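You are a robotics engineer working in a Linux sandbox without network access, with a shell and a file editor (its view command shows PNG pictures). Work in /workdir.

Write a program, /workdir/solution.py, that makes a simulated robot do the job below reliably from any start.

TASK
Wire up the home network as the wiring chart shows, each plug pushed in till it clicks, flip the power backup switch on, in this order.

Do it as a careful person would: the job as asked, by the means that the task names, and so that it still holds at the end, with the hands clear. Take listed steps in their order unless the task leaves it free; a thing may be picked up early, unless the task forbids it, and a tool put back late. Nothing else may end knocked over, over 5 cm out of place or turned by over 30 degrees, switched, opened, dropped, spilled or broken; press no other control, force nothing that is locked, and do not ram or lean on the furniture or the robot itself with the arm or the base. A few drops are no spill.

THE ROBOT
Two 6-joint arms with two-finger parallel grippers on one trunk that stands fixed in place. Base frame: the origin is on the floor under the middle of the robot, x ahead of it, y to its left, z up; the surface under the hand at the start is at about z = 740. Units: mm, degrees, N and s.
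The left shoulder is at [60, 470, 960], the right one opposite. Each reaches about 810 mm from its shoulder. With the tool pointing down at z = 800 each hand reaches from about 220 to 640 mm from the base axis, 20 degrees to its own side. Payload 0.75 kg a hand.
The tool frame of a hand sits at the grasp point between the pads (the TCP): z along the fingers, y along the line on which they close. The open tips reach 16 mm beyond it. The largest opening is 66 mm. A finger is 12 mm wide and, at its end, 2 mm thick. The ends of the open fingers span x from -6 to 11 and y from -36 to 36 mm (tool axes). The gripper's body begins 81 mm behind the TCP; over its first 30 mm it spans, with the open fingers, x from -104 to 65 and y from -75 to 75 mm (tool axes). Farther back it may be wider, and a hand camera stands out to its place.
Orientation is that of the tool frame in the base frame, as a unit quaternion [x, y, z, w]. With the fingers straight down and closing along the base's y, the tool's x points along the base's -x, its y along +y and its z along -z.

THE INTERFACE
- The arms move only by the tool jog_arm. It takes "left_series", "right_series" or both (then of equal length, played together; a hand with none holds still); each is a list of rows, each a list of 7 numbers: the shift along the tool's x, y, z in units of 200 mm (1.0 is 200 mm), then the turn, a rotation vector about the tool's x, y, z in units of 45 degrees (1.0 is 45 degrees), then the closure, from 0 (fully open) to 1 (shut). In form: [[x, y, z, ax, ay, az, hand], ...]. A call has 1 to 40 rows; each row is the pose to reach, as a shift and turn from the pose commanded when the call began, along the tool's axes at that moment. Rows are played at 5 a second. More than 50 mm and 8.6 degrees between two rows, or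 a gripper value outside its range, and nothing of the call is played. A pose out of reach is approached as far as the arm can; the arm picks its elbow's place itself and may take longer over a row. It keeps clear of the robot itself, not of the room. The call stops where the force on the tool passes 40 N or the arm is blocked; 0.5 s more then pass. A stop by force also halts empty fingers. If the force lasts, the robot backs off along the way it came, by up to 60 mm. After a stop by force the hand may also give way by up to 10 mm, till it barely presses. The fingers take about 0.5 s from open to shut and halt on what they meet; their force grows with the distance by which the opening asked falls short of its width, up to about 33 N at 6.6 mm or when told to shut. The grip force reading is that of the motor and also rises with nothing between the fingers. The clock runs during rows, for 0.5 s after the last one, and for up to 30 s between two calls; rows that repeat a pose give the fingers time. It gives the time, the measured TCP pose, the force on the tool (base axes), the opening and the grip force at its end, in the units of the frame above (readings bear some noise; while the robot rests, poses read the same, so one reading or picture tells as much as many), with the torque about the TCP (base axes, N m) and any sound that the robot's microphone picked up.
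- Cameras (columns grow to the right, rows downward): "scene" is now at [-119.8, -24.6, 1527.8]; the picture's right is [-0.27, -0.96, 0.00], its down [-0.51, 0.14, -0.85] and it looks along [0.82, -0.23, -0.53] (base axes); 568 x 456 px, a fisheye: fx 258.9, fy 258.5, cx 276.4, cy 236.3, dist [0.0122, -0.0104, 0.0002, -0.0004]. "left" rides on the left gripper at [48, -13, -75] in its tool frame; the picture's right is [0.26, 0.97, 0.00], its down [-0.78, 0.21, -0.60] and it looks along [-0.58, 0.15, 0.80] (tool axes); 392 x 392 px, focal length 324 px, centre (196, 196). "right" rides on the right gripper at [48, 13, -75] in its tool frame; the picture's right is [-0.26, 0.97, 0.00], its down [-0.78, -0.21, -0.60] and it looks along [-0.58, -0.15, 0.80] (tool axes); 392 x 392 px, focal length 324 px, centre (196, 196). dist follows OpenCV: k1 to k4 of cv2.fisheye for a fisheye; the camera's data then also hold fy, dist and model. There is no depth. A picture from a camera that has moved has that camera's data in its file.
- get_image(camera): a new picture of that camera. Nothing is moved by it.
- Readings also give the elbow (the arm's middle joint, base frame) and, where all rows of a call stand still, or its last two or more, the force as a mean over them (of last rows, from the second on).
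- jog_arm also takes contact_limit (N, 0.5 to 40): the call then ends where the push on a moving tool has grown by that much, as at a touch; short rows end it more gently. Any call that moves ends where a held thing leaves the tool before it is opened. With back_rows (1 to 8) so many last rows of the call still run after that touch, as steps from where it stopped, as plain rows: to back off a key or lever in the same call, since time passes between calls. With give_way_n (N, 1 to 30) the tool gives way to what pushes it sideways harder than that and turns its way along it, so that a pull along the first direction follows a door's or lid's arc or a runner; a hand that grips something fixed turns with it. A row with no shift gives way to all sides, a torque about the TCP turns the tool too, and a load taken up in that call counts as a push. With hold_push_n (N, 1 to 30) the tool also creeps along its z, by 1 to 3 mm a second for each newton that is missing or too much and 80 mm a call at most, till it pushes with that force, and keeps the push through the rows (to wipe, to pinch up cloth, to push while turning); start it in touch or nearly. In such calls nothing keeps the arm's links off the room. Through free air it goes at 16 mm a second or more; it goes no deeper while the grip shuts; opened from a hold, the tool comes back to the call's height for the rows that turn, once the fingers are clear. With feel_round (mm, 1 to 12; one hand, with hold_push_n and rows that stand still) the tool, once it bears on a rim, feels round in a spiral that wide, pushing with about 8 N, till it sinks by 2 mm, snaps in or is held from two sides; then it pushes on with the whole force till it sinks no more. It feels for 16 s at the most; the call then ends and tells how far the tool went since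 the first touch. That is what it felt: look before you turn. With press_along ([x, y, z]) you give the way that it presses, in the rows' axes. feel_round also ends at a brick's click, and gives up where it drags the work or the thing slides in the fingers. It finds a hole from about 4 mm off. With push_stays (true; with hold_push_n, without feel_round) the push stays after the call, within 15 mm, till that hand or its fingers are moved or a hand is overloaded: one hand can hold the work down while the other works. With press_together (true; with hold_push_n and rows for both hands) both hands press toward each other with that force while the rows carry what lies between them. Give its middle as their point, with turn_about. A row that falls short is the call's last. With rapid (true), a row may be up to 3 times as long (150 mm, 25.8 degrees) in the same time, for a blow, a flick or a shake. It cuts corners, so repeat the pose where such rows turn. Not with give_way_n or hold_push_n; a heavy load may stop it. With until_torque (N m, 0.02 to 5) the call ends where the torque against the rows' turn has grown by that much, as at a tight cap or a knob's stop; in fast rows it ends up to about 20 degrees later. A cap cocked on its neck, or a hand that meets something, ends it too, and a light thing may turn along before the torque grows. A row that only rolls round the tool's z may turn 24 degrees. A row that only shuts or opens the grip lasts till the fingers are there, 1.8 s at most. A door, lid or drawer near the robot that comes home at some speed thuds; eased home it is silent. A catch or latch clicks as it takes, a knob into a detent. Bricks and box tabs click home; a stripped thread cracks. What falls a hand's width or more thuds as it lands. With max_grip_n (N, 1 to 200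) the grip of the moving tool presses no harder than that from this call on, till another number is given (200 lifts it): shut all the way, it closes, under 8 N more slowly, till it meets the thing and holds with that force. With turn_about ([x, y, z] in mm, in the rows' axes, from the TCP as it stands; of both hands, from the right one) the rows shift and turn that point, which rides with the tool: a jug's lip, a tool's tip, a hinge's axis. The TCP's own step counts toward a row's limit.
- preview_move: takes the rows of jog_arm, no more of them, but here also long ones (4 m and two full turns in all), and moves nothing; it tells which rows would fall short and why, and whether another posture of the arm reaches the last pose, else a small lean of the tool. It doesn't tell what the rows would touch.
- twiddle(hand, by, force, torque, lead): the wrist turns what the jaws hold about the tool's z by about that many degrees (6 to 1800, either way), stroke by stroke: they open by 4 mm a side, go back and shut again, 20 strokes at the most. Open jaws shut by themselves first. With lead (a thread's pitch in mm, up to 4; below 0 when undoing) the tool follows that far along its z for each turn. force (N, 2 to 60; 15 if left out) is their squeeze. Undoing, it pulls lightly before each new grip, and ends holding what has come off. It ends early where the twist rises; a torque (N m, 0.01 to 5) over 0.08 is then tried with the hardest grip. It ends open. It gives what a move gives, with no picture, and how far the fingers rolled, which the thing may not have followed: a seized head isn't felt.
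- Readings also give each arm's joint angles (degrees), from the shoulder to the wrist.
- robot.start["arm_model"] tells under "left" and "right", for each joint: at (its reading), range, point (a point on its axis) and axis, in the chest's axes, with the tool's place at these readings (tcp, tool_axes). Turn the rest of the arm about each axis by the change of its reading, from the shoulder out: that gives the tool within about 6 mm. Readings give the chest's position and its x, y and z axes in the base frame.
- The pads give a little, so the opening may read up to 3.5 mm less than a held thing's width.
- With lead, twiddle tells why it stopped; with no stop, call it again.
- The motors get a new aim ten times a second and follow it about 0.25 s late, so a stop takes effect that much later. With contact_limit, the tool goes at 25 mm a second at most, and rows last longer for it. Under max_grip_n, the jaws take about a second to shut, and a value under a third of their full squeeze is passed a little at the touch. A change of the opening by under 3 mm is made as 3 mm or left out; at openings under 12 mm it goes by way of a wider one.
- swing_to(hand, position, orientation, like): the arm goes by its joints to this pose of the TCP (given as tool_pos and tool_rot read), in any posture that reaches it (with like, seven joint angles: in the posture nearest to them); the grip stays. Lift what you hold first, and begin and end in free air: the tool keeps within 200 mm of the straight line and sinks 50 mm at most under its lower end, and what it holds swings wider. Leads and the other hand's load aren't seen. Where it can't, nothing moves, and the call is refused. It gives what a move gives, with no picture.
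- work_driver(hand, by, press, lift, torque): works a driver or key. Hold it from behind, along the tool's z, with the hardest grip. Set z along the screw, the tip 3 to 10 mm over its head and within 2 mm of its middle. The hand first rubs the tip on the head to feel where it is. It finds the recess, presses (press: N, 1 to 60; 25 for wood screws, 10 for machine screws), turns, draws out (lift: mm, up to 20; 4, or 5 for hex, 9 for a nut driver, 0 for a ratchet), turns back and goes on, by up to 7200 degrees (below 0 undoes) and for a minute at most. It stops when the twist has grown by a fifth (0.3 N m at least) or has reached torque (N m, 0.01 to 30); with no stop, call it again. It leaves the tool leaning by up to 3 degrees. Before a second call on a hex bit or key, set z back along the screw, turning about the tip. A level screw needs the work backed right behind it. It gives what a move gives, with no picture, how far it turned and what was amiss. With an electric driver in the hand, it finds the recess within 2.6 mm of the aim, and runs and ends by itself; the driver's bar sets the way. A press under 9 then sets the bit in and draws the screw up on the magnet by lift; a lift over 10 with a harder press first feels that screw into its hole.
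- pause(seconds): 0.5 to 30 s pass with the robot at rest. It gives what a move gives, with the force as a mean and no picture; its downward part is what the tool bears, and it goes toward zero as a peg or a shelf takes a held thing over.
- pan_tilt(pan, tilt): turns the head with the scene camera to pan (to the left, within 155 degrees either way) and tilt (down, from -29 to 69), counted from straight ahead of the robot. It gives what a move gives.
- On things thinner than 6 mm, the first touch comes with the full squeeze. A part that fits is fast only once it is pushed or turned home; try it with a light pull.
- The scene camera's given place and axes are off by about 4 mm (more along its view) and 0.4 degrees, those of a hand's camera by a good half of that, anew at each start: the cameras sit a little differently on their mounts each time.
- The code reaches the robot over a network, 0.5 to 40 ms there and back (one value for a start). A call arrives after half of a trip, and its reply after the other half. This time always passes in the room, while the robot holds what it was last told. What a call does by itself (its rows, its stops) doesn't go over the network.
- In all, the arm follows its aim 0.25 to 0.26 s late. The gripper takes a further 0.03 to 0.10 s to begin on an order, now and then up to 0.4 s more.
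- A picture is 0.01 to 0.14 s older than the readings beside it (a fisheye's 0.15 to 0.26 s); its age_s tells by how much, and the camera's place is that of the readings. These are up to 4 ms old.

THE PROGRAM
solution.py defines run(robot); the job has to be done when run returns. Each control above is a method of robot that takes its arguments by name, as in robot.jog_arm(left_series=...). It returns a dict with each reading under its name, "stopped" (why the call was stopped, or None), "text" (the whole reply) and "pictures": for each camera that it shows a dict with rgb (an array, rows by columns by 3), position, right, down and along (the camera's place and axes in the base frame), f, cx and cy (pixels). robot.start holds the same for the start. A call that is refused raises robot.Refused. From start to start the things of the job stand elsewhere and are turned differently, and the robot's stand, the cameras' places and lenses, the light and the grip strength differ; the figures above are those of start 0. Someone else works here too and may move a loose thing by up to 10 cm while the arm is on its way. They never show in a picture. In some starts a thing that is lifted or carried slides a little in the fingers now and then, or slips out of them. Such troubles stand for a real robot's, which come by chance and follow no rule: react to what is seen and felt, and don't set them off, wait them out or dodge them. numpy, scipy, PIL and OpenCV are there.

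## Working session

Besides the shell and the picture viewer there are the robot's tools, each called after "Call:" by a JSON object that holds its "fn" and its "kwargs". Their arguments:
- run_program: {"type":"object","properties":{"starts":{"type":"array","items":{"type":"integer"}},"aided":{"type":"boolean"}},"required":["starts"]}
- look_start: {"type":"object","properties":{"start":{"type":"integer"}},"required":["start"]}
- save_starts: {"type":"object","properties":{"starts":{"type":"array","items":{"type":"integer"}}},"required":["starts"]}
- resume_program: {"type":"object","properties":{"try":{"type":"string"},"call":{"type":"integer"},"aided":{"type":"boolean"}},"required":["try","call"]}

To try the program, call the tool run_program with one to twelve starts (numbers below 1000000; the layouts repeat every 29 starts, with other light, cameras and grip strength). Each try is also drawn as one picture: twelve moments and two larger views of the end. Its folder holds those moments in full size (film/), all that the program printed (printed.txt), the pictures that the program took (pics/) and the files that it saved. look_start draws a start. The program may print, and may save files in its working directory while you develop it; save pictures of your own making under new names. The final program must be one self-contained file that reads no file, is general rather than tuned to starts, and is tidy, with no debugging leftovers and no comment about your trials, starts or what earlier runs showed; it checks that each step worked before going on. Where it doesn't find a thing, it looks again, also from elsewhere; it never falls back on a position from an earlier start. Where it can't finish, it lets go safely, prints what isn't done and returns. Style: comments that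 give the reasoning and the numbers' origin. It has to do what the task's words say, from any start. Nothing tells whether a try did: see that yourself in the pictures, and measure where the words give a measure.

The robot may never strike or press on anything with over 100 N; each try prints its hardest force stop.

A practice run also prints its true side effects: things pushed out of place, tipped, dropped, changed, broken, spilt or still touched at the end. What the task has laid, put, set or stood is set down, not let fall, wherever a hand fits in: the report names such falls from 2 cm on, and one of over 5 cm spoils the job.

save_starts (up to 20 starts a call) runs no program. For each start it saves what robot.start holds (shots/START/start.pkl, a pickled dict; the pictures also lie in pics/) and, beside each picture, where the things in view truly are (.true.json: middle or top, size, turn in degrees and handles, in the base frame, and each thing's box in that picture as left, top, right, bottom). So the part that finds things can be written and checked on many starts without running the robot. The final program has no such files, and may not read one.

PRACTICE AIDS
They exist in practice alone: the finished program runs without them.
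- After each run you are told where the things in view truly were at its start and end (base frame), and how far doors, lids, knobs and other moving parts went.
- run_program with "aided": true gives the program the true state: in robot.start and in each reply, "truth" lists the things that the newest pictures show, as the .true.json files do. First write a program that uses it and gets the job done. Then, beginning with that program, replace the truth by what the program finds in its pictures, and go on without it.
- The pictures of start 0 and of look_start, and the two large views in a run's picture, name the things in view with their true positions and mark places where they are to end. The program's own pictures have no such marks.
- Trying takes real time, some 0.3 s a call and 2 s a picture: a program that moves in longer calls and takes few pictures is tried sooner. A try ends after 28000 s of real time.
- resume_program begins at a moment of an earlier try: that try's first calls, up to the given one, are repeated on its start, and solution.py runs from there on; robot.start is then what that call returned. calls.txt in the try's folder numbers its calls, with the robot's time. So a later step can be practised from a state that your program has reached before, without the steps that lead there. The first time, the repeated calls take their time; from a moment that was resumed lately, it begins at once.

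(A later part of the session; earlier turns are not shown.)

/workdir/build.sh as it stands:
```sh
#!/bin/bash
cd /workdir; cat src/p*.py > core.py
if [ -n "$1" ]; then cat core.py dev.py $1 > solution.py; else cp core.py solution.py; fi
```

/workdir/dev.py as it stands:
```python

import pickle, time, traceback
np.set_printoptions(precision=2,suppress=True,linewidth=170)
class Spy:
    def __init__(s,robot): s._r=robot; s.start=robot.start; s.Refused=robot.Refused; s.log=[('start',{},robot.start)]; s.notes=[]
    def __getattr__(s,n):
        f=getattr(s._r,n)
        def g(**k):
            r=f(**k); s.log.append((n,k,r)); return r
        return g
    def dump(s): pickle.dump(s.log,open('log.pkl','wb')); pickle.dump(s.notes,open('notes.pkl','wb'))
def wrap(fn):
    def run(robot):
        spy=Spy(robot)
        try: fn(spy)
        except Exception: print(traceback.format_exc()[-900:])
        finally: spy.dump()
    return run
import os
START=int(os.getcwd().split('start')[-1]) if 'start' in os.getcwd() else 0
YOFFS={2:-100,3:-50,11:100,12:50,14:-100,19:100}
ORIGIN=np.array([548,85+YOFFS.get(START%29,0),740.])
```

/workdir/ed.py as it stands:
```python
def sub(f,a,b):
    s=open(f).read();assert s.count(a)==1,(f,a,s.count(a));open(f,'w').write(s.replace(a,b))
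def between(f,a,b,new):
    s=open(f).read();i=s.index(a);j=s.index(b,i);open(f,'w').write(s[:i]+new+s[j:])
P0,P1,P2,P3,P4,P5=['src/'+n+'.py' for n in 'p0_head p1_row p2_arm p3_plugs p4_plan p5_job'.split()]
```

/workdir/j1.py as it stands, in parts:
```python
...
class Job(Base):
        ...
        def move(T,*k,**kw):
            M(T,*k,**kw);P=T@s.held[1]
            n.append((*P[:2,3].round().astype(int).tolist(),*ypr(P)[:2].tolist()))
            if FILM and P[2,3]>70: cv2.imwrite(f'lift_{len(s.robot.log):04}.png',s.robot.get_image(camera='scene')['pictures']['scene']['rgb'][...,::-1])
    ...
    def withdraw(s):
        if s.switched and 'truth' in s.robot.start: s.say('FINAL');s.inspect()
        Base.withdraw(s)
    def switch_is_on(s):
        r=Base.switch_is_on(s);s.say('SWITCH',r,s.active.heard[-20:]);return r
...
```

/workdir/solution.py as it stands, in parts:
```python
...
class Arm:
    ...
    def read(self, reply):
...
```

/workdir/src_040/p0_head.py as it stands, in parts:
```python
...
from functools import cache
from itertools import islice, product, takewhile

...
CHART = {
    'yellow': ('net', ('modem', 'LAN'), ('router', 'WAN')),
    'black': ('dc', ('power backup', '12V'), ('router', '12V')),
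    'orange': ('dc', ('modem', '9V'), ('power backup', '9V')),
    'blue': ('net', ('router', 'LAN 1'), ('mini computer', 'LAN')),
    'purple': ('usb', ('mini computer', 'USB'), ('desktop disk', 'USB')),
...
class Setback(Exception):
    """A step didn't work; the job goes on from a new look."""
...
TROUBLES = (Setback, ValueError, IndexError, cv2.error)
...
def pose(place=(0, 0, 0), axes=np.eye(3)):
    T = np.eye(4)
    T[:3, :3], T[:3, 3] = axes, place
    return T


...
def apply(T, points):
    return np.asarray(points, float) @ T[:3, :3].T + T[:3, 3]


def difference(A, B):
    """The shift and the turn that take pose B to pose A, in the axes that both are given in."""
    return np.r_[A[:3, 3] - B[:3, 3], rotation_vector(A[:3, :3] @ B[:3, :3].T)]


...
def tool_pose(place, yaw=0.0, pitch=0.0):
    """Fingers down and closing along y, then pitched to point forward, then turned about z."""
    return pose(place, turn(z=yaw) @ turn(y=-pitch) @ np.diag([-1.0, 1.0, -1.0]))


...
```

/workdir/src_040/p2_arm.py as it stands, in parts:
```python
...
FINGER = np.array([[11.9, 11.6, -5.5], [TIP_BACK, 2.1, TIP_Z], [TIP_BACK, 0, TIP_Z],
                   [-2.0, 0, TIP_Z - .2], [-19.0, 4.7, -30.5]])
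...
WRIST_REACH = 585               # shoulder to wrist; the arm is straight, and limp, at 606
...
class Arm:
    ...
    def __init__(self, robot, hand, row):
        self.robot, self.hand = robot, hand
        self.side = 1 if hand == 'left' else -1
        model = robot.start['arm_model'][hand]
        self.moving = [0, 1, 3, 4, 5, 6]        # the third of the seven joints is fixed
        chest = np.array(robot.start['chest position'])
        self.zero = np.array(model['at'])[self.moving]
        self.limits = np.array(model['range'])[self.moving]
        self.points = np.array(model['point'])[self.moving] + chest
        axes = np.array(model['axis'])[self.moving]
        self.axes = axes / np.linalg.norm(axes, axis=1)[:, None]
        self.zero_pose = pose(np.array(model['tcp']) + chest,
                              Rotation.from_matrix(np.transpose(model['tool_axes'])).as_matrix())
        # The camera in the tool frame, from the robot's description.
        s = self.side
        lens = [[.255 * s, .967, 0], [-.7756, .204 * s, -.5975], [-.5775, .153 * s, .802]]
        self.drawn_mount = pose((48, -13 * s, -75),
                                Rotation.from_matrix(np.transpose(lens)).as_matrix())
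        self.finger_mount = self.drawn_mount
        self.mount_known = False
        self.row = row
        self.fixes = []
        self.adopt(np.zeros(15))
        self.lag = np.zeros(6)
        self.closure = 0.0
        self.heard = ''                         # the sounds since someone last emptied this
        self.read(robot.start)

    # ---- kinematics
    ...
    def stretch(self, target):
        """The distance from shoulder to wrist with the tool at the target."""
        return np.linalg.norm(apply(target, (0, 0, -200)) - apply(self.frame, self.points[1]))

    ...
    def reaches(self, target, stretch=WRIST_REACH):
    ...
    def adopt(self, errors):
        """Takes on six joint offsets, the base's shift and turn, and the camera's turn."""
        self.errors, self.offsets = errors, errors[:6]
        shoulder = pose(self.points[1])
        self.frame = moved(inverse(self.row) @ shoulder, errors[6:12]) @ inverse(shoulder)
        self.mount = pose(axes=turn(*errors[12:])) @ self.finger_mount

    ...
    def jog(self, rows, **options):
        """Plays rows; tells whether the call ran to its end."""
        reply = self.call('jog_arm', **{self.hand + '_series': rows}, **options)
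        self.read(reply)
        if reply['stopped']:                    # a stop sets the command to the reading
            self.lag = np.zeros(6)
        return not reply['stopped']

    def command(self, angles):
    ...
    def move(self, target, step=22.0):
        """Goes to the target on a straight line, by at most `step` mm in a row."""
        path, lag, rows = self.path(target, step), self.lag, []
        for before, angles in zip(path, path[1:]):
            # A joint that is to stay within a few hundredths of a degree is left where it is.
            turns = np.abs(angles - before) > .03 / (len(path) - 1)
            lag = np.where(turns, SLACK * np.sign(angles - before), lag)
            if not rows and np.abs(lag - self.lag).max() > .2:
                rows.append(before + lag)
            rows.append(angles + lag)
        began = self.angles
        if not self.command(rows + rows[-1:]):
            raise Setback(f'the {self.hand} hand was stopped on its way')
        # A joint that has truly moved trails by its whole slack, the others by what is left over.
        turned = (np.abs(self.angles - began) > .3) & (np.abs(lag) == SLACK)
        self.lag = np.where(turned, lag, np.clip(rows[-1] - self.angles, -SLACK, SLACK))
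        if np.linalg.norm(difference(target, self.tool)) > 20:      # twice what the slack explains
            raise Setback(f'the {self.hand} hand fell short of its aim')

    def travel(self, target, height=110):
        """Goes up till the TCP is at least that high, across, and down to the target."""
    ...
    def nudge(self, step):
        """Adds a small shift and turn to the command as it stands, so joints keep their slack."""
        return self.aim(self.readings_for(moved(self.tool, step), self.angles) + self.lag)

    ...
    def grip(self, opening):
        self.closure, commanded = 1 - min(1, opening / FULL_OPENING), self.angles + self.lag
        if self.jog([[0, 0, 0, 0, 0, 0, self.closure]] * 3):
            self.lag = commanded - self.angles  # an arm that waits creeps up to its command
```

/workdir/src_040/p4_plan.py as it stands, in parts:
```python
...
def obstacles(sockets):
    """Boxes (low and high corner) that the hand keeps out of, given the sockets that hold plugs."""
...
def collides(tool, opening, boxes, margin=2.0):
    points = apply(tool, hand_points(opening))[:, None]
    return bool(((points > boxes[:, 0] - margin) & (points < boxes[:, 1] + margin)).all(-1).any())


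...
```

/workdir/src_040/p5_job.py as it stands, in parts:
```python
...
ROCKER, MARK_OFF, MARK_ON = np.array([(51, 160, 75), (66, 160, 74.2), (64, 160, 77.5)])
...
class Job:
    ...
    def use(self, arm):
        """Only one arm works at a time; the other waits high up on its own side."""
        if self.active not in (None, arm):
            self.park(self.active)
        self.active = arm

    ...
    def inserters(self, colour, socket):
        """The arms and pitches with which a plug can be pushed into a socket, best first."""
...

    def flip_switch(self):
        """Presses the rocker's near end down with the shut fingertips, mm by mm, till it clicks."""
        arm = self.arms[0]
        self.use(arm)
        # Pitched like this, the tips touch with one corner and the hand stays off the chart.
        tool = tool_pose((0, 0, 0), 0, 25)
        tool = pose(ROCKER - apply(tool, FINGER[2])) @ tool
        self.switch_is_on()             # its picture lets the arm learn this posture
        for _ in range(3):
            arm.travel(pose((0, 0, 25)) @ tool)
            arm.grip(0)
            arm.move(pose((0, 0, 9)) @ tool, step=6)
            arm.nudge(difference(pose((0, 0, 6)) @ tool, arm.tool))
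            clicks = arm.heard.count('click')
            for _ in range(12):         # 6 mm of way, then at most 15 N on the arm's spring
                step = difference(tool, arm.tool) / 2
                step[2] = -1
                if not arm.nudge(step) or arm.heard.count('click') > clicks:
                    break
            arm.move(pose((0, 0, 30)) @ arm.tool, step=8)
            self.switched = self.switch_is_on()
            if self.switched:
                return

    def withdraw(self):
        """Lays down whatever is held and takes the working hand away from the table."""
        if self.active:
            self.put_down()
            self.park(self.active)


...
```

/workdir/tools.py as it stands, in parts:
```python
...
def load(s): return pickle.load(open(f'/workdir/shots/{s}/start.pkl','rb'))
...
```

```bash
cd /workdir; ./build.sh; python - <<'E'
import ast,re,collections
s=open('solution.py').read();t=ast.parse(s)
names=collections.Counter(re.findall(r'\w+',s))
defs=[n.name for n in ast.walk(t) if isinstance(n,(ast.FunctionDef,ast.ClassDef))]
defs+=[x.id for n in t.body if isinstance(n,ast.Assign) for y in n.targets for x in ast.walk(y) if isinstance(x,ast.Name)]
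print('unused:',[d for d in defs if names[d]<2])
for f in ast.walk(t):
    if isinstance(f,ast.FunctionDef):
        st={n.id for n in ast.walk(f) if isinstance(n,ast.Name) and isinstance(n.ctx,ast.Store)}|{a.arg for a in f.args.args}
        ld={n.id for n in ast.walk(f) if isinstance(n,ast.Name) and isinstance(n.ctx,ast.Load)}
        if st-ld-{'_','self'}: print(f.name,st-ld-{'_','self'})
print(len(s.splitlines()),max(map(len,s.splitlines())),re.findall(r'open\(|pickle|truth|imwrite',s))
E
cp solution.py final_041.py
```

```text
unused: []
2344 100 []
```

Call:
{"fn": "run_program", "kwargs": {"starts": [20,21,22,23,24,25,26,27,28,1074,1115,1171]}}

```text
start 20: the program ran to its end; ended at 1565 s after 1060 calls; force stops 0; side effects: none; picture: runs/041_start20/film.png
truly, at the start (base frame, mm): yellow network lead middle [375.0, 198.0, 744.0]; yellow network plug middle [479.0, 283.0, 746.0], turned -61.0 degrees; yellow network plug middle [506.0, 228.0, 746.0], turned -69.0 degrees; orange power lead middle [344.0, 110.0, 744.0]; orange power plug middle [436.0, 119.0, 746.0], turned -106.0 degrees; orange power plug middle [435.0, 63.0, 746.0], turned -101.0 degrees; black power lead middle [310.0, 284.0, 743.0]; black power plug middle [380.0, 355.0, 746.0], turned -63.0 degrees; black power plug middle [408.0, 300.0, 746.0], turned -63.0 degrees; blue network lead middle [350.0, -123.0, 743.0]; blue network plug middle [456.0, -94.0, 746.0], turned -91.0 degrees; blue network plug middle [455.0, -156.0, 746.0], turned -91.0 degrees; purple usb lead middle [278.0, -271.0, 743.0]; purple usb plug middle [384.0, -248.0, 745.0], turned -94.0 degrees; purple usb plug middle [379.0, -310.0, 745.0], turned -94.0 degrees; green audio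 lead middle [384.0, 35.0, 743.0]
truly, at the end (base frame, mm): yellow network lead middle [428.0, 247.0, 757.0]; orange power lead middle [445.0, 297.0, 763.0]; orange power plug middle [534.0, 270.0, 780.0], turned -90.0 degrees; black power lead middle [448.0, 210.0, 769.0]; blue network lead middle [434.0, 10.0, 760.0]; purple usb lead middle [434.0, -152.0, 761.0]; green audio lead middle [428.0, -230.0, 761.0]; power backup switch middle [606.0, 245.0, 811.0], turned to 10.9 degrees (shut -11.0, open 11.0); memory module middle [400.0, -615.0, 769.0], turned -90.0 degrees; memory module middle [444.0, -615.0, 769.0], turned -90.0 degrees; blue tape gun middle [412.0, 614.0, 769.0], turned 10.0 degrees; network card middle [484.0, -612.0, 778.0], turned -90.0 degrees; graphics card middle [540.0, -614.0, 782.0], turned -90.0 degrees; slotted foam holder middle [518.0, -615.0, 754.0], turned -90.0 degrees; disk drive middle [588.0, -615.0, 786.0], turned -90.0 degrees; disk drive middle [634.0, -615.0, 786.0], turned -90.0 degrees
truly, parts that move: power backup switch turns from -11 (shut) to 11 (open) degrees: -11 at the start, -11 to 10.9 on the way, 10.9 at the end
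All is wired, and the switch is on.

start 21: the program ran to its end; ended at 1686 s after 1136 calls; force stops 0; side effects: none; picture: runs/041_start21/film.png
truly, at the start (base frame, mm): yellow network lead middle [385.0, 153.0, 743.0]; yellow network plug middle [517.0, 181.0, 746.0], turned -92.0 degrees; yellow network plug middle [515.0, 119.0, 746.0], turned -93.0 degrees; orange power lead middle [336.0, 171.0, 746.0]; orange power plug middle [426.0, 139.0, 746.0], turned -127.0 degrees; orange power plug middle [405.0, 103.0, 746.0], turned -116.0 degrees; black power lead middle [335.0, 333.0, 743.0]; black power plug middle [426.0, 372.0, 746.0], turned -85.0 degrees; black power plug middle [431.0, 310.0, 746.0], turned -85.0 degrees; blue network lead middle [413.0, -171.0, 743.0]; blue network plug middle [523.0, -169.0, 746.0], turned -106.0 degrees; blue network plug middle [506.0, -229.0, 746.0], turned -106.0 degrees; purple usb lead middle [329.0, -284.0, 743.0]; purple usb plug middle [437.0, -287.0, 745.0], turned -108.0 degrees; purple usb plug middle [418.0, -346.0, 745.0], turned -108.0 degrees; green audio lead middle [394.0, 1.0, 743.0]
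truly, at the end (base frame, mm): yellow network lead middle [427.0, 249.0, 758.0]; orange power lead middle [443.0, 305.0, 764.0]; orange power plug middle [534.0, 270.0, 780.0], turned -90.0 degrees; black power lead middle [441.0, 185.0, 765.0]; blue network lead middle [448.0, 0.0, 784.0]; purple usb lead middle [434.0, -152.0, 762.0]; green audio lead middle [429.0, -213.0, 769.0]; power backup switch middle [606.0, 245.0, 811.0], turned to 11.0 degrees (shut -11.0, open 11.0); memory module middle [400.0, -615.0, 769.0], turned -90.0 degrees; memory module middle [444.0, -615.0, 769.0], turned -90.0 degrees; blue tape gun middle [412.0, 614.0, 769.0], turned 10.0 degrees; network card middle [484.0, -612.0, 778.0], turned -90.0 degrees; graphics card middle [540.0, -614.0, 782.0], turned -90.0 degrees; slotted foam holder middle [518.0, -615.0, 754.0], turned -90.0 degrees; disk drive middle [588.0, -615.0, 786.0], turned -90.0 degrees
truly, parts that move: power backup switch turns from -11 (shut) to 11 (open) degrees: -11 at the start, -11 to 11 on the way, 11 at the end
green plug: the right hand was stopped on its way
All is wired, and the switch is on.

start 22: the program ran to its end; ended at 1541 s after 1077 calls; force stops 0; side effects: none; picture: runs/041_start22/film.png
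truly, at the start (base frame, mm): yellow network lead middle [392.0, 290.0, 744.0]; yellow network plug middle [526.0, 297.0, 746.0], turned -100.0 degrees; yellow network plug middle [516.0, 236.0, 746.0], turned -100.0 degrees; orange power lead middle [345.0, 111.0, 743.0]; orange power plug middle [443.0, 126.0, 746.0], turned -99.0 degrees; orange power plug middle [433.0, 65.0, 746.0], turned -99.0 degrees; black power lead middle [314.0, 343.0, 743.0]; black power plug middle [413.0, 345.0, 746.0], turned -107.0 degrees; black power plug middle [395.0, 286.0, 746.0], turned -107.0 degrees; blue network lead middle [381.0, -205.0, 743.0]; blue network plug middle [482.0, -161.0, 746.0], turned -83.0 degrees; blue network plug middle [490.0, -223.0, 746.0], turned -84.0 degrees; purple usb lead middle [305.0, -280.0, 743.0]; purple usb plug middle [410.0, -277.0, 745.0], turned -106.0 degrees; purple usb plug middle [405.0, -314.0, 745.0], turned -93.0 degrees; green audio lead middle [335.0, -21.0, 743.0]
truly, at the end (base frame, mm): yellow network lead middle [426.0, 251.0, 759.0]; orange power lead middle [441.0, 305.0, 767.0]; orange power plug middle [534.0, 270.0, 780.0], turned -90.0 degrees; black power lead middle [441.0, 185.0, 765.0]; blue network lead middle [433.0, 8.0, 761.0]; purple usb lead middle [434.0, -152.0, 761.0]; green audio lead middle [434.0, -214.0, 774.0]; power backup switch middle [606.0, 245.0, 811.0], turned to 11.0 degrees (shut -11.0, open 11.0); memory module middle [400.0, -615.0, 769.0], turned -90.0 degrees; memory module middle [444.0, -615.0, 769.0], turned -90.0 degrees; network card middle [484.0, -612.0, 778.0], turned -90.0 degrees; blue tape gun middle [412.0, 614.0, 769.0], turned 10.0 degrees; graphics card middle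 [540.0, -614.0, 782.0], turned -90.0 degrees; slotted foam holder middle [518.0, -615.0, 754.0], turned -90.0 degrees; disk drive middle [588.0, -615.0, 786.0], turned -90.0 degrees; disk drive middle [634.0, -615.0, 786.0], turned -90.0 degrees
truly, parts that move: power backup switch turns from -11 (shut) to 11 (open) degrees: -11 at the start, -11 to 11 on the way, 11 at the end
All is wired, and the switch is on.

start 23: the program ran to its end; ended at 1503 s after 1057 calls; force stops 0; side effects: none; picture: runs/041_start23/film.png
truly, at the start (base frame, mm): yellow network lead middle [289.0, 301.0, 743.0]; yellow network plug middle [424.0, 300.0, 746.0], turned -104.0 degrees; yellow network plug middle [409.0, 240.0, 746.0], turned -104.0 degrees; orange power lead middle [395.0, 144.0, 743.0]; black power lead middle [408.0, 392.0, 743.0]; black power plug middle [498.0, 434.0, 746.0], turned -83.0 degrees; black power plug middle [505.0, 372.0, 746.0], turned -83.0 degrees; blue network lead middle [322.0, -156.0, 746.0]; blue network plug middle [394.0, -77.0, 746.0], turned -53.0 degrees; blue network plug middle [432.0, -127.0, 746.0], turned -53.0 degrees; purple usb lead middle [252.0, -179.0, 743.0]; purple usb plug middle [361.0, -187.0, 745.0], turned -111.0 degrees; purple usb plug middle [338.0, -245.0, 745.0], turned -111.0 degrees; green audio lead middle [401.0, 27.0, 743.0]; green audio plug middle [521.0, 12.0, 745.0], turned -112.0 degrees; green audio plug middle [498.0, -46.0, 745.0], turned -112.0 degrees
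truly, at the end (base frame, mm): yellow network lead middle [427.0, 299.0, 759.0]; orange power lead middle [442.0, 356.0, 766.0]; orange power plug middle [534.0, 320.0, 780.0], turned -90.0 degrees; black power lead middle [442.0, 234.0, 762.0]; blue network lead middle [434.0, 67.0, 762.0]; purple usb lead middle [434.0, -103.0, 762.0]; green audio lead middle [427.0, -170.0, 762.0]; power backup switch middle [606.0, 295.0, 811.0], turned to 11.0 degrees (shut -11.0, open 11.0); memory module middle [400.0, -565.0, 769.0], turned -90.0 degrees; memory module middle [444.0, -565.0, 769.0], turned -90.0 degrees; network card middle [484.0, -562.0, 778.0], turned -90.0 degrees; graphics card middle [540.0, -564.0, 782.0], turned -90.0 degrees; slotted foam holder middle [518.0, -565.0, 754.0], turned -90.0 degrees; disk drive middle [588.0, -565.0, 786.0], turned -90.0 degrees; blue tape gun middle [412.0, 664.0, 769.0], turned 10.0 degrees; disk drive middle [634.0, -565.0, 786.0], turned -90.0 degrees
truly, parts that move: power backup switch turns from -11 (shut) to 11 (open) degrees: -11 at the start, -11 to 11 on the way, 11 at the end
All is wired, and the switch is on.

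start 24: the program ran to its end; ended at 1476 s after 1036 calls; force stops 0; side effects: none; picture: runs/041_start24/film.png
truly, at the start (base frame, mm): yellow network lead middle [357.0, 246.0, 743.0]; yellow network plug middle [490.0, 271.0, 746.0], turned -93.0 degrees; yellow network plug middle [487.0, 209.0, 746.0], turned -93.0 degrees; orange power lead middle [366.0, 100.0, 743.0]; orange power plug middle [448.0, 155.0, 746.0], turned -74.0 degrees; orange power plug middle [465.0, 96.0, 746.0], turned -74.0 degrees; black power lead middle [433.0, 385.0, 743.0]; black power plug middle [530.0, 366.0, 746.0], turned -119.0 degrees; black power plug middle [500.0, 312.0, 746.0], turned -119.0 degrees; blue network lead middle [376.0, -153.0, 743.0]; blue network plug middle [474.0, -101.0, 746.0], turned -79.0 degrees; blue network plug middle [486.0, -162.0, 746.0], turned -79.0 degrees; purple usb lead middle [343.0, -230.0, 744.0]; purple usb plug middle [449.0, -258.0, 745.0], turned -121.0 degrees; purple usb plug middle [416.0, -311.0, 745.0], turned -121.0 degrees; green audio lead middle [387.0, -48.0, 743.0]
truly, at the end (base frame, mm): yellow network lead middle [427.0, 248.0, 758.0]; orange power lead middle [442.0, 306.0, 765.0]; orange power plug middle [534.0, 270.0, 780.0], turned -90.0 degrees; black power lead middle [441.0, 185.0, 764.0]; blue network lead middle [434.0, 5.0, 759.0]; purple usb lead middle [434.0, -153.0, 762.0]; green audio lead middle [428.0, -220.0, 760.0]; power backup switch middle [606.0, 245.0, 811.0], turned to 11.0 degrees (shut -11.0, open 11.0); memory module middle [400.0, -615.0, 769.0], turned -90.0 degrees; memory module middle [444.0, -615.0, 769.0], turned -90.0 degrees; blue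 tape gun middle [412.0, 614.0, 769.0], turned 10.0 degrees; network card middle [484.0, -612.0, 778.0], turned -90.0 degrees; graphics card middle [540.0, -614.0, 782.0], turned -90.0 degrees; slotted foam holder middle [518.0, -615.0, 754.0], turned -90.0 degrees; disk drive middle [588.0, -615.0, 786.0], turned -90.0 degrees
truly, parts that move: power backup switch turns from -11 (shut) to 11 (open) degrees: -11 at the start, -11 to 11 on the way, 11 at the end
All is wired, and the switch is on.

start 25: the program ran to its end; ended at 1505 s after 1038 calls; force stops 0; side effects: none; picture: runs/041_start25/film.png
truly, at the start (base frame, mm): yellow network lead middle [364.0, 298.0, 743.0]; yellow network plug middle [498.0, 313.0, 746.0], turned -97.0 degrees; yellow network plug middle [490.0, 251.0, 746.0], turned -97.0 degrees; orange power lead middle [376.0, 92.0, 743.0]; orange power plug middle [472.0, 111.0, 746.0], turned -97.0 degrees; orange power plug middle [465.0, 50.0, 746.0], turned -97.0 degrees; black power lead middle [426.0, 465.0, 743.0]; black power plug middle [508.0, 408.0, 746.0], turned -107.0 degrees; blue network lead middle [275.0, -55.0, 743.0]; blue network plug middle [381.0, -22.0, 746.0], turned -89.0 degrees; blue network plug middle [381.0, -84.0, 747.0], turned -90.0 degrees; purple usb lead middle [357.0, -341.0, 743.0]; purple usb plug middle [450.0, -286.0, 745.0], turned -76.0 degrees; purple usb plug middle [465.0, -346.0, 745.0], turned -76.0 degrees; green audio lead middle [385.0, -103.0, 743.0]; green audio plug middle [487.0, -38.0, 745.0], turned -73.0 degrees
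truly, at the end (base frame, mm): yellow network lead middle [427.0, 248.0, 759.0]; orange power lead middle [442.0, 305.0, 766.0]; orange power plug middle [534.0, 270.0, 780.0], turned -90.0 degrees; black power lead middle [441.0, 186.0, 765.0]; blue network lead middle [433.0, 9.0, 761.0]; purple usb lead middle [434.0, -152.0, 762.0]; green audio lead middle [427.0, -220.0, 761.0]; power backup switch middle [606.0, 245.0, 811.0], turned to 10.9 degrees (shut -11.0, open 11.0); memory module middle [400.0, -615.0, 769.0], turned -90.0 degrees; memory module middle [444.0, -615.0, 769.0], turned -90.0 degrees; blue tape gun middle [412.0, 614.0, 769.0], turned 10.0 degrees; network card middle [484.0, -612.0, 778.0], turned -90.0 degrees; graphics card middle [540.0, -614.0, 782.0], turned -90.0 degrees; slotted foam holder middle [518.0, -615.0, 754.0], turned -90.0 degrees
truly, parts that move: power backup switch turns from -11 (shut) to 11 (open) degrees: -11 at the start, -11 to 10.9 on the way, 10.9 at the end
All is wired, and the switch is on.

start 26: the program ran to its end; ended at 1653 s after 1143 calls; force stops 0; side effects: none; picture: runs/041_start26/film.png
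truly, at the start (base frame, mm): yellow network lead middle [352.0, 226.0, 744.0]; yellow network plug middle [467.0, 298.0, 746.0], turned -69.0 degrees; yellow network plug middle [485.0, 238.0, 747.0], turned -75.0 degrees; orange power lead middle [395.0, 173.0, 743.0]; orange power plug middle [492.0, 157.0, 746.0], turned -117.0 degrees; black power lead middle [273.0, 306.0, 743.0]; blue network lead middle [393.0, -188.0, 748.0]; blue network plug middle [498.0, -159.0, 746.0], turned -91.0 degrees; blue network plug middle [497.0, -221.0, 746.0], turned -91.0 degrees; purple usb lead middle [260.0, -192.0, 743.0]; purple usb plug middle [365.0, -164.0, 745.0], turned -92.0 degrees; purple usb plug middle [363.0, -226.0, 745.0], turned -91.0 degrees; green audio lead middle [382.0, -88.0, 743.0]; green audio plug middle [499.0, -59.0, 745.0], turned -91.0 degrees; green audio plug middle [498.0, -121.0, 745.0], turned -91.0 degrees; power backup switch middle [606.0, 245.0, 811.0], turned to -11.0 degrees (shut -11.0, open 11.0)
truly, at the end (base frame, mm): yellow network lead middle [427.0, 251.0, 760.0]; orange power lead middle [442.0, 303.0, 765.0]; orange power plug middle [534.0, 270.0, 780.0], turned -90.0 degrees; black power lead middle [441.0, 186.0, 765.0]; blue network lead middle [434.0, 9.0, 763.0]; purple usb lead middle [434.0, -153.0, 762.0]; green audio lead middle [428.0, -221.0, 760.0]; power backup switch middle [606.0, 245.0, 811.0], turned to 11.0 degrees (shut -11.0, open 11.0); memory module middle [400.0, -615.0, 769.0], turned -90.0 degrees; memory module middle [444.0, -615.0, 769.0], turned -90.0 degrees; network card middle [484.0, -612.0, 778.0], turned -90.0 degrees; blue tape gun middle [412.0, 614.0, 769.0], turned 10.0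 degrees; graphics card middle [540.0, -614.0, 782.0], turned -90.0 degrees; slotted foam holder middle [518.0, -615.0, 754.0], turned -90.0 degrees; disk drive middle [588.0, -615.0, 786.0], turned -90.0 degrees; disk drive middle [634.0, -615.0, 786.0], turned -90.0 degrees
truly, parts that move: power backup switch turns from -11 (shut) to 11 (open) degrees: -11 at the start, -11 to 11 on the way, 11 at the end
All is wired, and the switch is on.

start 27: the program ran to its end; ended at 1989 s after 1355 calls; force stops 1, the hardest at 40 N; side effects: none; picture: runs/041_start27/film.png
truly, at the start (base frame, mm): yellow network lead middle [329.0, 11.0, 743.0]; yellow network plug middle [459.0, -25.0, 746.0], turned -92.0 degrees; orange power lead middle [429.0, -106.0, 743.0]; orange power plug middle [527.0, -99.0, 746.0], turned -104.0 degrees; orange power plug middle [512.0, -159.0, 746.0], turned -104.0 degrees; black power lead middle [439.0, 262.0, 743.0]; black power plug middle [538.0, 254.0, 746.0], turned -113.0 degrees; black power plug middle [513.0, 197.0, 746.0], turned -113.0 degrees; blue network lead middle [321.0, -303.0, 743.0]; blue network plug middle [431.0, -314.0, 746.0], turned -112.0 degrees; blue network plug middle [407.0, -371.0, 746.0], turned -112.0 degrees; purple usb lead middle [388.0, -452.0, 743.0]; purple usb plug middle [491.0, -488.0, 745.0], turned -126.0 degrees; purple usb plug middle [455.0, -538.0, 745.0], turned -126.0 degrees; green audio lead middle [318.0, -214.0, 743.0]; green audio plug middle [426.0, -160.0, 745.0], turned -77.0 degrees
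truly, at the end (base frame, mm): yellow network lead middle [427.0, 48.0, 759.0]; orange power lead middle [441.0, 105.0, 773.0]; orange power plug middle [534.0, 70.0, 780.0], turned -90.0 degrees; black power lead middle [441.0, -14.0, 764.0]; black power plug middle [534.0, 20.0, 780.0], turned -89.0 degrees; blue network lead middle [432.0, -193.0, 769.0]; purple usb lead middle [434.0, -352.0, 762.0]; purple usb plug middle [534.0, -415.0, 780.0], turned -90.0 degrees; green audio lead middle [428.0, -420.0, 761.0]; green audio plug middle [536.0, -507.0, 780.0], turned -90.0 degrees; power backup switch middle [606.0, 45.0, 811.0], turned to -11.0 degrees (shut -11.0, open 11.0); blue tape gun middle [412.0, 414.0, 769.0], turned 10.0 degrees; brown carton back bottom flap middle [289.0, 665.0, 751.0], turned to 0.0 degrees (shut 90.0, open 0.0); brown carton back wall middle [378.0, 665.0, 751.0], turned to 178.0 degrees (shut 90.0, open 0.0); brown carton back top flap middle [467.0, 665.0, 751.0], turned to 0.0 degrees (shut 90.0, open 0.0)
truly, parts that move: power backup switch turns from -11 (shut) to 11 (open) degrees: -11 at the start, -11 to -11 on the way, -11 at the end; brown carton back bottom flap turns from 90 (shut) to 0 (open) degrees: 0 at the start, 0 to 0 on the way, 0 at the end; brown carton back wall turns from 90 (shut) to 0 (open) degrees: 178 at the start, 178 to 178 on the way, 178 at the end; brown carton back top flap turns from 90 (shut) to 0 (open) degrees: 0 at the start, 0 to 0 on the way, 0 at the end
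black plug: the fingers closed to 0.0 mm on the plug
black plug: the plug would not go in
Stopped: the left hand was stopped on its way
Not done: power backup switch

start 28: the program ran to its end; ended at 1668 s after 1122 calls; force stops 0; side effects: none; picture: runs/041_start28/film.png
truly, at the start (base frame, mm): yellow network lead middle [395.0, 77.0, 743.0]; yellow network plug middle [526.0, 105.0, 746.0], turned -91.0 degrees; yellow network plug middle [526.0, 43.0, 746.0], turned -91.0 degrees; orange power lead middle [396.0, -76.0, 743.0]; orange power plug middle [458.0, 1.0, 746.0], turned -56.0 degrees; orange power plug middle [492.0, -50.0, 746.0], turned -56.0 degrees; black power lead middle [332.0, 167.0, 743.0]; black power plug middle [428.0, 192.0, 746.0], turned -94.0 degrees; black power plug middle [424.0, 130.0, 746.0], turned -94.0 degrees; blue network lead middle [336.0, -208.0, 745.0]; blue network plug middle [446.0, -218.0, 747.0], turned -109.0 degrees; blue network plug middle [421.0, -278.0, 746.0], turned -114.0 degrees; purple usb lead middle [411.0, -429.0, 743.0]; green audio lead middle [325.0, -190.0, 746.0]; green audio plug middle [400.0, -95.0, 746.0], turned -54.0 degrees; green audio plug middle [436.0, -143.0, 745.0], turned -53.0 degrees
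truly, at the end (base frame, mm): yellow network lead middle [426.0, 151.0, 760.0]; orange power lead middle [441.0, 205.0, 766.0]; orange power plug middle [534.0, 170.0, 780.0], turned -89.0 degrees; black power lead middle [441.0, 85.0, 766.0]; blue network lead middle [433.0, -91.0, 761.0]; purple usb lead middle [434.0, -252.0, 762.0]; green audio lead middle [428.0, -321.0, 760.0]; green audio plug middle [536.0, -407.0, 780.0], turned -90.0 degrees; power backup switch middle [606.0, 145.0, 811.0], turned to 11.0 degrees (shut -11.0, open 11.0); blue tape gun middle [412.0, 514.0, 769.0], turned 10.0 degrees; memory module middle [400.0, -715.0, 769.0], turned -90.0 degrees; memory module middle [444.0, -715.0, 769.0], turned -90.0 degrees; network card middle [484.0, -712.0, 778.0], turned -90.0 degrees; graphics card middle [540.0, -714.0, 782.0], turned -90.0 degrees; brown carton back bottom flap middle [289.0, 765.0, 751.0], turned to 0.0 degrees (shut 90.0, open 0.0); brown carton back wall middle [378.0, 765.0, 751.0], turned to 178.0 degrees (shut 90.0, open 0.0)
truly, parts that move: power backup switch turns from -11 (shut) to 11 (open) degrees: -11 at the start, -11 to 11 on the way, 11 at the end; brown carton back bottom flap turns from 90 (shut) to 0 (open) degrees: 0 at the start, 0 to 0 on the way, 0 at the end; brown carton back wall turns from 90 (shut) to 0 (open) degrees: 178 at the start, 178 to 178 on the way, 178 at the end; brown carton back top flap turns from 90 (shut) to 0 (open) degrees: 0 at the start, 0 to 0 on the way, 0 at the end
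black plug: the plug has shifted in the fingers
All is wired, and the switch is on.

start 1074: the program ran to its end; ended at 1621 s after 1139 calls; force stops 1, the hardest at 40 N; side effects: none; picture: runs/041_start1074/film.png
truly, at the start (base frame, mm): yellow network lead middle [300.0, 191.0, 743.0]; yellow network plug middle [422.0, 249.0, 746.0], turned -78.0 degrees; yellow network plug middle [435.0, 189.0, 746.0], turned -78.0 degrees; orange power lead middle [364.0, 115.0, 743.0]; orange power plug middle [456.0, 150.0, 746.0], turned -87.0 degrees; orange power plug middle [459.0, 88.0, 746.0], turned -87.0 degrees; black power lead middle [385.0, 343.0, 743.0]; black power plug middle [469.0, 397.0, 746.0], turned -76.0 degrees; black power plug middle [484.0, 337.0, 746.0], turned -76.0 degrees; blue network lead middle [330.0, -161.0, 743.0]; blue network plug middle [441.0, -163.0, 746.0], turned -107.0 degrees; blue network plug middle [422.0, -222.0, 746.0], turned -107.0 degrees; purple usb lead middle [392.0, -340.0, 743.0]; purple usb plug middle [475.0, -270.0, 745.0], turned -66.0 degrees; purple usb plug middle [500.0, -327.0, 745.0], turned -66.0 degrees; green audio lead middle [304.0, -13.0, 743.0]
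truly, at the end (base frame, mm): yellow network lead middle [427.0, 248.0, 758.0]; orange power lead middle [442.0, 306.0, 764.0]; orange power plug middle [534.0, 270.0, 780.0], turned -90.0 degrees; black power lead middle [441.0, 186.0, 763.0]; blue network lead middle [433.0, 10.0, 761.0]; purple usb lead middle [434.0, -152.0, 761.0]; green audio lead middle [427.0, -220.0, 761.0]; power backup switch middle [606.0, 245.0, 811.0], turned to 11.0 degrees (shut -11.0, open 11.0); memory module middle [400.0, -615.0, 769.0], turned -90.0 degrees; memory module middle [444.0, -615.0, 769.0], turned -90.0 degrees; blue tape gun middle [412.0, 614.0, 769.0], turned 10.0 degrees; network card middle [484.0, -612.0, 778.0], turned -90.0 degrees; graphics card middle [540.0, -614.0, 782.0], turned -90.0 degrees; slotted foam holder middle [518.0, -615.0, 754.0], turned -90.0 degrees; disk drive middle [588.0, -615.0, 786.0], turned -90.0 degrees; disk drive middle [634.0, -615.0, 786.0], turned -90.0 degrees
truly, parts that move: power backup switch turns from -11 (shut) to 11 (open) degrees: -11 at the start, -11 to 11 on the way, 11 at the end
All is wired, and the switch is on.

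start 1115: the program ran to its end; ended at 1695 s after 1189 calls; force stops 0; side effects: none; picture: runs/041_start1115/film.png
truly, at the start (base frame, mm): yellow network lead middle [316.0, 243.0, 744.0]; yellow network plug middle [439.0, 300.0, 746.0], turned -80.0 degrees; yellow network plug middle [449.0, 237.0, 746.0], turned -78.0 degrees; orange power lead middle [337.0, 165.0, 744.0]; orange power plug middle [433.0, 148.0, 746.0], turned -115.0 degrees; orange power plug middle [411.0, 103.0, 746.0], turned -111.0 degrees; black power lead middle [358.0, 417.0, 743.0]; black power plug middle [457.0, 413.0, 746.0], turned -111.0 degrees; black power plug middle [436.0, 355.0, 746.0], turned -111.0 degrees; blue network lead middle [370.0, -135.0, 743.0]; blue network plug middle [478.0, -109.0, 746.0], turned -93.0 degrees; blue network plug middle [474.0, -171.0, 746.0], turned -93.0 degrees; purple usb lead middle [341.0, -252.0, 743.0]; purple usb plug middle [450.0, -253.0, 745.0], turned -107.0 degrees; purple usb plug middle [432.0, -312.0, 745.0], turned -107.0 degrees; green audio lead middle [278.0, -8.0, 743.0]
truly, at the end (base frame, mm): yellow network lead middle [426.0, 246.0, 760.0]; orange power lead middle [474.0, 288.0, 769.0]; orange power plug middle [534.0, 270.0, 779.0], turned -153.0 degrees; black power lead middle [472.0, 217.0, 770.0]; blue network lead middle [433.0, 9.0, 761.0]; purple usb lead middle [434.0, -153.0, 761.0]; green audio lead middle [429.0, -212.0, 769.0]; power backup switch middle [606.0, 245.0, 811.0], turned to 11.0 degrees (shut -11.0, open 11.0); memory module middle [400.0, -615.0, 769.0], turned -90.0 degrees; memory module middle [444.0, -615.0, 769.0], turned -90.0 degrees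; blue tape gun middle [412.0, 614.0, 769.0], turned 10.0 degrees; network card middle [484.0, -612.0, 778.0], turned -90.0 degrees; graphics card middle [540.0, -614.0, 782.0], turned -90.0 degrees; slotted foam holder middle [518.0, -615.0, 754.0], turned -90.0 degrees; disk drive middle [588.0, -615.0, 786.0], turned -90.0 degrees; disk drive middle [634.0, -615.0, 786.0], turned -90.0 degrees
truly, parts that move: power backup switch turns from -11 (shut) to 11 (open) degrees: -11 at the start, -11 to 11 on the way, 11 at the end
orange plug: the plug has shifted in the fingers
All is wired, and the switch is on.

start 1171: the program ran to its end; ended at 1779 s after 1215 calls; force stops 0; side effects: none; picture: runs/041_start1171/film.png
truly, at the start (base frame, mm): yellow network lead middle [316.0, 356.0, 743.0]; yellow network plug middle [451.0, 356.0, 746.0], turned -101.0 degrees; yellow network plug middle [437.0, 296.0, 746.0], turned -104.0 degrees; orange power lead middle [328.0, 133.0, 747.0]; orange power plug middle [355.0, 235.0, 746.0], turned -32.0 degrees; orange power plug middle [427.0, 169.0, 746.0], turned -53.0 degrees; black power lead middle [428.0, 418.0, 743.0]; black power plug middle [500.0, 486.0, 746.0], turned -65.0 degrees; black power plug middle [527.0, 430.0, 746.0], turned -65.0 degrees; blue network lead middle [333.0, -9.0, 743.0]; blue network plug middle [444.0, -4.0, 746.0], turned -104.0 degrees; blue network plug middle [429.0, -65.0, 746.0], turned -104.0 degrees; purple usb lead middle [412.0, -163.0, 743.0]; purple usb plug middle [519.0, -144.0, 745.0], turned -97.0 degrees; purple usb plug middle [512.0, -206.0, 745.0], turned -97.0 degrees; green audio lead middle [327.0, 136.0, 743.0]
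truly, at the end (base frame, mm): yellow network lead middle [427.0, 348.0, 758.0]; orange power lead middle [442.0, 406.0, 766.0]; orange power plug middle [534.0, 370.0, 780.0], turned -90.0 degrees; black power lead middle [443.0, 278.0, 767.0]; blue network lead middle [432.0, 113.0, 767.0]; purple usb lead middle [434.0, -52.0, 762.0]; green audio lead middle [444.0, -119.0, 770.0]; power backup switch middle [606.0, 345.0, 811.0], turned to 11.0 degrees (shut -11.0, open 11.0); memory module middle [400.0, -515.0, 769.0], turned -90.0 degrees; memory module middle [444.0, -515.0, 769.0], turned -90.0 degrees; network card middle [484.0, -512.0, 778.0], turned -90.0 degrees; graphics card middle [540.0, -514.0, 782.0], turned -90.0 degrees; slotted foam holder middle [518.0, -515.0, 754.0], turned -90.0 degrees; disk drive middle [588.0, -515.0, 786.0], turned -90.0 degrees; disk drive middle [634.0, -515.0, 786.0], turned -90.0 degrees; blue tape gun middle [412.0, 714.0, 769.0], turned 10.0 degrees
truly, parts that move: power backup switch turns from -11 (shut) to 11 (open) degrees: -11 at the start, -11 to 11 on the way, 11 at the end
All is wired, and the switch is on.
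```

View /workdir/runs/041_start27/film.png

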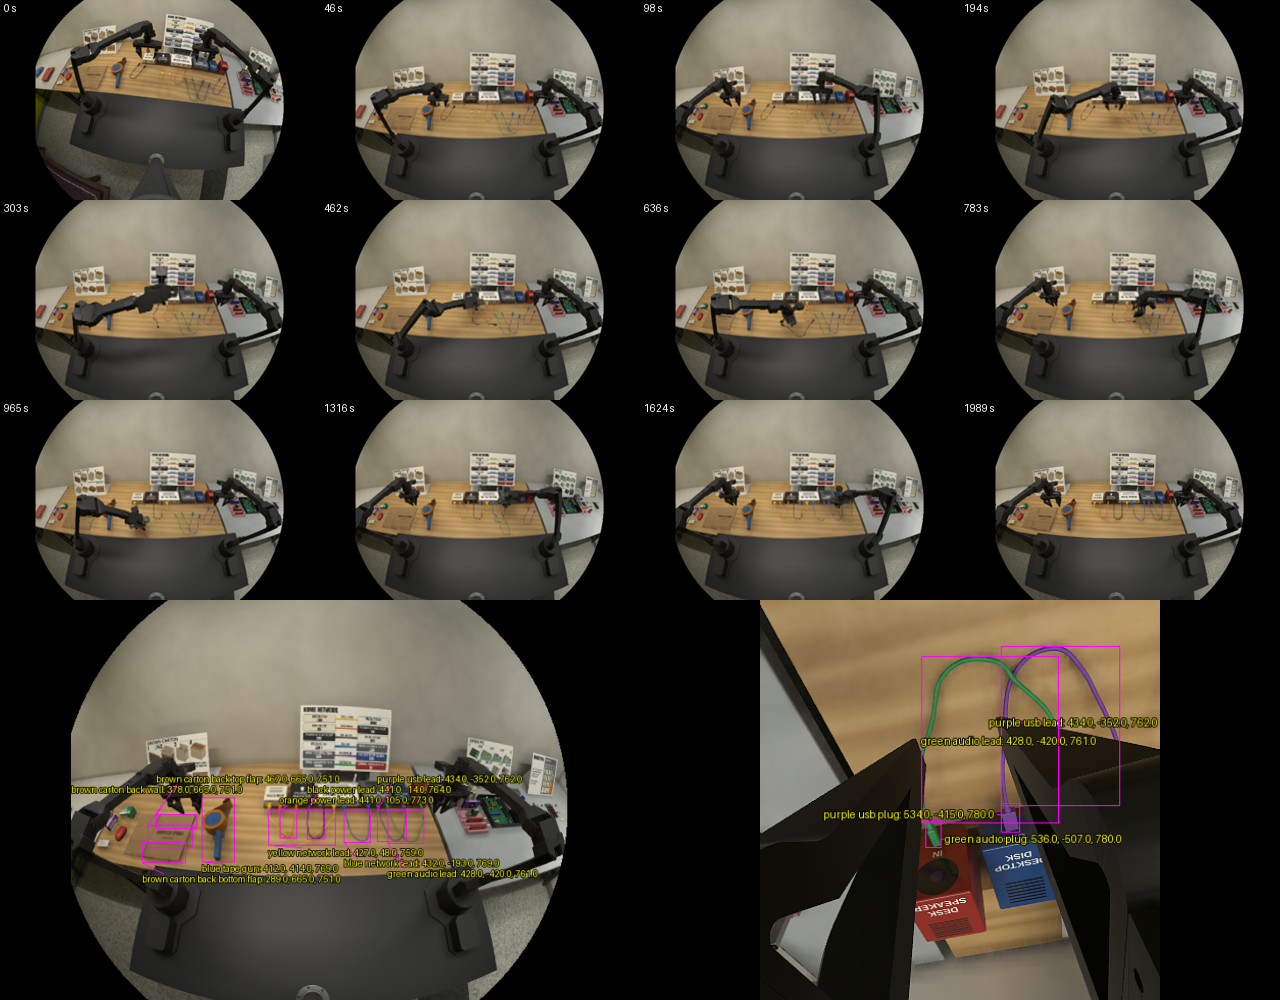

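```bash
cd /workdir; ls runs/041_start27; tail -22 runs/041_start27/calls.txt | cut -c1-260; for s in 27 21 1074; do echo == $s; grep -i "stopp\|thud\|pop" runs/041_start$s/calls.txt | cut -c1-260; done
```

```text
calls.txt
film
film.png
pics
printed.txt
solution.py
1334 1951.0 s jog_arm
1335 1952.3 s jog_arm
1336 1953.5 s jog_arm
1337 1954.6 s jog_arm
1338 1955.7 s jog_arm
1339 1956.9 s jog_arm
1340 1958.2 s jog_arm
1341 1959.3 s jog_arm
1342 1960.5 s jog_arm
1343 1961.6 s jog_arm
1344 1962.8 s jog_arm
1345 1963.9 s jog_arm
1346 1965.2 s jog_arm
1347 1967.2 s jog_arm
1348 1968.3 s jog_arm
1349 1973.0 s jog_arm
1350 1978.0 s jog_arm
1351 1979.3 s jog_arm
1352 1979.4 s get_image
1353 1982.5 s jog_arm
1354 1983.6 s jog_arm
1355 1989.2 s jog_arm
== 27
== 21
== 1074
```

```bash
cd /workdir; cat > t55.py <<'E'
import pickle,numpy as np,core as C
from itertools import product
class R: start=pickle.load(open('runs/040_start523/log.pkl','rb'))[0][2]
for yoff in (-200,-100,0,100):
    J=C.Job(R());out=[]
    for a in J.arms: a.row=C.pose((548,85+yoff,740));a.adopt(a.errors)
    for pitch,yaw,a in product((25,35,45),(0,20,40),J.arms):
        T=C.tool_pose((0,0,0),-yaw*a.side,pitch);T=C.pose(C.ROCKER-C.apply(T,C.FINGER[2]))@T;U=C.pose((0,0,25))@T
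        if a.stretch(U)<640: out.append((a.hand[0],pitch,yaw,round(a.stretch(U)),bool(a.reaches(U)),C.collides(C.pose((0,0,6))@T,0,C.obstacles(list(C.SOCKET_Y)))))
    print(yoff,out[:9])
    if yoff==-200:
        for k in C.CHART:
            print(k,[[(round(c,2),a.hand[0],p) for c,a,p in J.inserters(k,s)[:2]] for s in C.CHART[k][1:]])
E
python t55.py
```

```text
-200 [('l', 25, 0, 627, False, False), ('l', 25, 20, 612, False, True), ('l', 25, 40, 607, False, True), ('l', 35, 0, 601, False, False), ('l', 35, 20, 579, True, False), ('l', 35, 40, 572, True, False), ('r', 35, 40, 631, False, False), ('l', 45, 0, 579, True, False), ('l', 45, 20, 549, True, False)]
yellow [[(0.0, 'l', 22), (0.04, 'l', 26)], [(0.0, 'r', 22), (0.04, 'r', 26)]]
black [[(np.float64(0.36), 'l', 42), (np.float64(0.59), 'l', 38)], [(0.12, 'r', 34), (0.16, 'r', 38)]]
orange [[(0.0, 'l', 22), (0.04, 'l', 26)], [(0.04, 'l', 26), (0.08, 'l', 30)]]
blue [[(0.0, 'r', 22), (0.04, 'r', 26)], [(0.0, 'r', 22), (0.04, 'r', 26)]]
purple [[(0.0, 'r', 22), (0.04, 'r', 26)], [(0.0, 'r', 22), (0.04, 'r', 26)]]
green [[(0.0, 'r', 22), (0.04, 'r', 26)], [(0.0, 'r', 22), (0.04, 'r', 26)]]
-100 [('l', 25, 0, 564, True, False), ('l', 25, 20, 552, True, True), ('l', 25, 40, 552, True, True), ('l', 35, 0, 535, True, False), ('l', 35, 20, 518, True, False), ('l', 35, 40, 517, True, False), ('l', 45, 0, 510, True, False), ('l', 45, 20, 487, True, False), ('l', 45, 40, 486, True, False)]
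0 [('l', 25, 0, 513, True, False), ('l', 25, 20, 506, True, True), ('l', 25, 40, 510, True, True), ('l', 35, 0, 481, True, False), ('l', 35, 20, 470, True, False), ('l', 35, 40, 477, True, False), ('l', 45, 0, 453, True, False), ('l', 45, 20, 438, False, False), ('l', 45, 40, 447, True, False)]
100 [('l', 25, 0, 478, True, False), ('l', 25, 20, 476, True, True), ('l', 25, 40, 486, True, True), ('l', 35, 0, 444, True, False), ('l', 35, 20, 441, True, False), ('l', 35, 40, 456, True, False), ('l', 45, 0, 413, True, False), ('l', 45, 20, 409, True, False), ('l', 45, 40, 429, True, False)]
```

```bash
cd /workdir; cat > fix5.py <<'E'
from ed import *
between(P5,"    def flip_switch(self):","    def withdraw(self):",'''    def ways_to_switch(self):
        """The arms and poses that put the shut fingertips on the rocker's near end, best first."""
        # Pitched like this, the tips touch with one corner and the hand stays off the chart.
        for pitch, yaw, arm in product((25, 35, 45), (0, 20, 40), self.arms):
            tool = tool_pose((0, 0, 0), -yaw * arm.side, pitch)
            tool = pose(ROCKER - apply(tool, FINGER[2])) @ tool
            if (arm.reaches(pose((0, 0, 25)) @ tool, WRIST_REACH - 15)
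                    and not collides(pose((0, 0, 6)) @ tool, 0, obstacles(self.seated))):
                yield arm, tool

    def press_rocker(self, tool):
        """Lowers the shut fingertips through this pose, mm by mm, till the switch clicks."""
        arm = self.active
        arm.travel(pose((0, 0, 25)) @ tool)
        arm.grip(0)
        arm.move(pose((0, 0, 9)) @ tool, step=6)
        arm.nudge(difference(pose((0, 0, 6)) @ tool, arm.tool))
        clicks = arm.heard.count('click')
        for _ in range(12):             # 6 mm of way, then at most 15 N on the arm's spring
            step = difference(tool, arm.tool) / 2
            step[2] = -1
            if not arm.nudge(step) or arm.heard.count('click') > clicks:
                break
        arm.move(pose((0, 0, 30)) @ arm.tool, step=8)

    def flip_switch(self):
        """Presses the switch, in one way after another, till it is seen to be on."""
        for arm, tool in islice(cycle(self.ways_to_switch()), 4):
            try:
                self.use(arm)
                self.switch_is_on()     # its picture lets the arm learn this posture
                self.press_rocker(tool)
                self.switched = self.switch_is_on()
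            except TROUBLES as setback:
                print(f'Switch: {setback}')
            if self.switched:
                return

''')
sub(P0,"import islice, product, takewhile","import cycle, islice, product, takewhile")
sub(P2,'''        self.heard = ''                         # the sounds since someone last emptied this
''','''        self.heard = ''                         # the sounds since someone last emptied this
        self.stopped = None                     # why the last move ended early
''')
sub(P2,'''        if reply['stopped']:                    # a stop sets the command to the reading
            self.lag = np.zeros(6)
        return not reply['stopped']
''','''        self.stopped = reply['stopped']
        if self.stopped:                        # a stop sets the command to the reading
            self.lag = np.zeros(6)
        return not self.stopped
''')
sub(P2,"raise Setback(f'the {self.hand} hand was stopped on its way')","raise Setback(self.stopped)")
E
python fix5.py; ./build.sh j1.py; python -c "import core"; python -c "print([27+29*k for k in range(42,48)],[l+29*50 for l in (20,21,22,23,26,28)])"
```

```text
[1245, 1274, 1303, 1332, 1361, 1390] [1470, 1471, 1472, 1473, 1476, 1478]
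```

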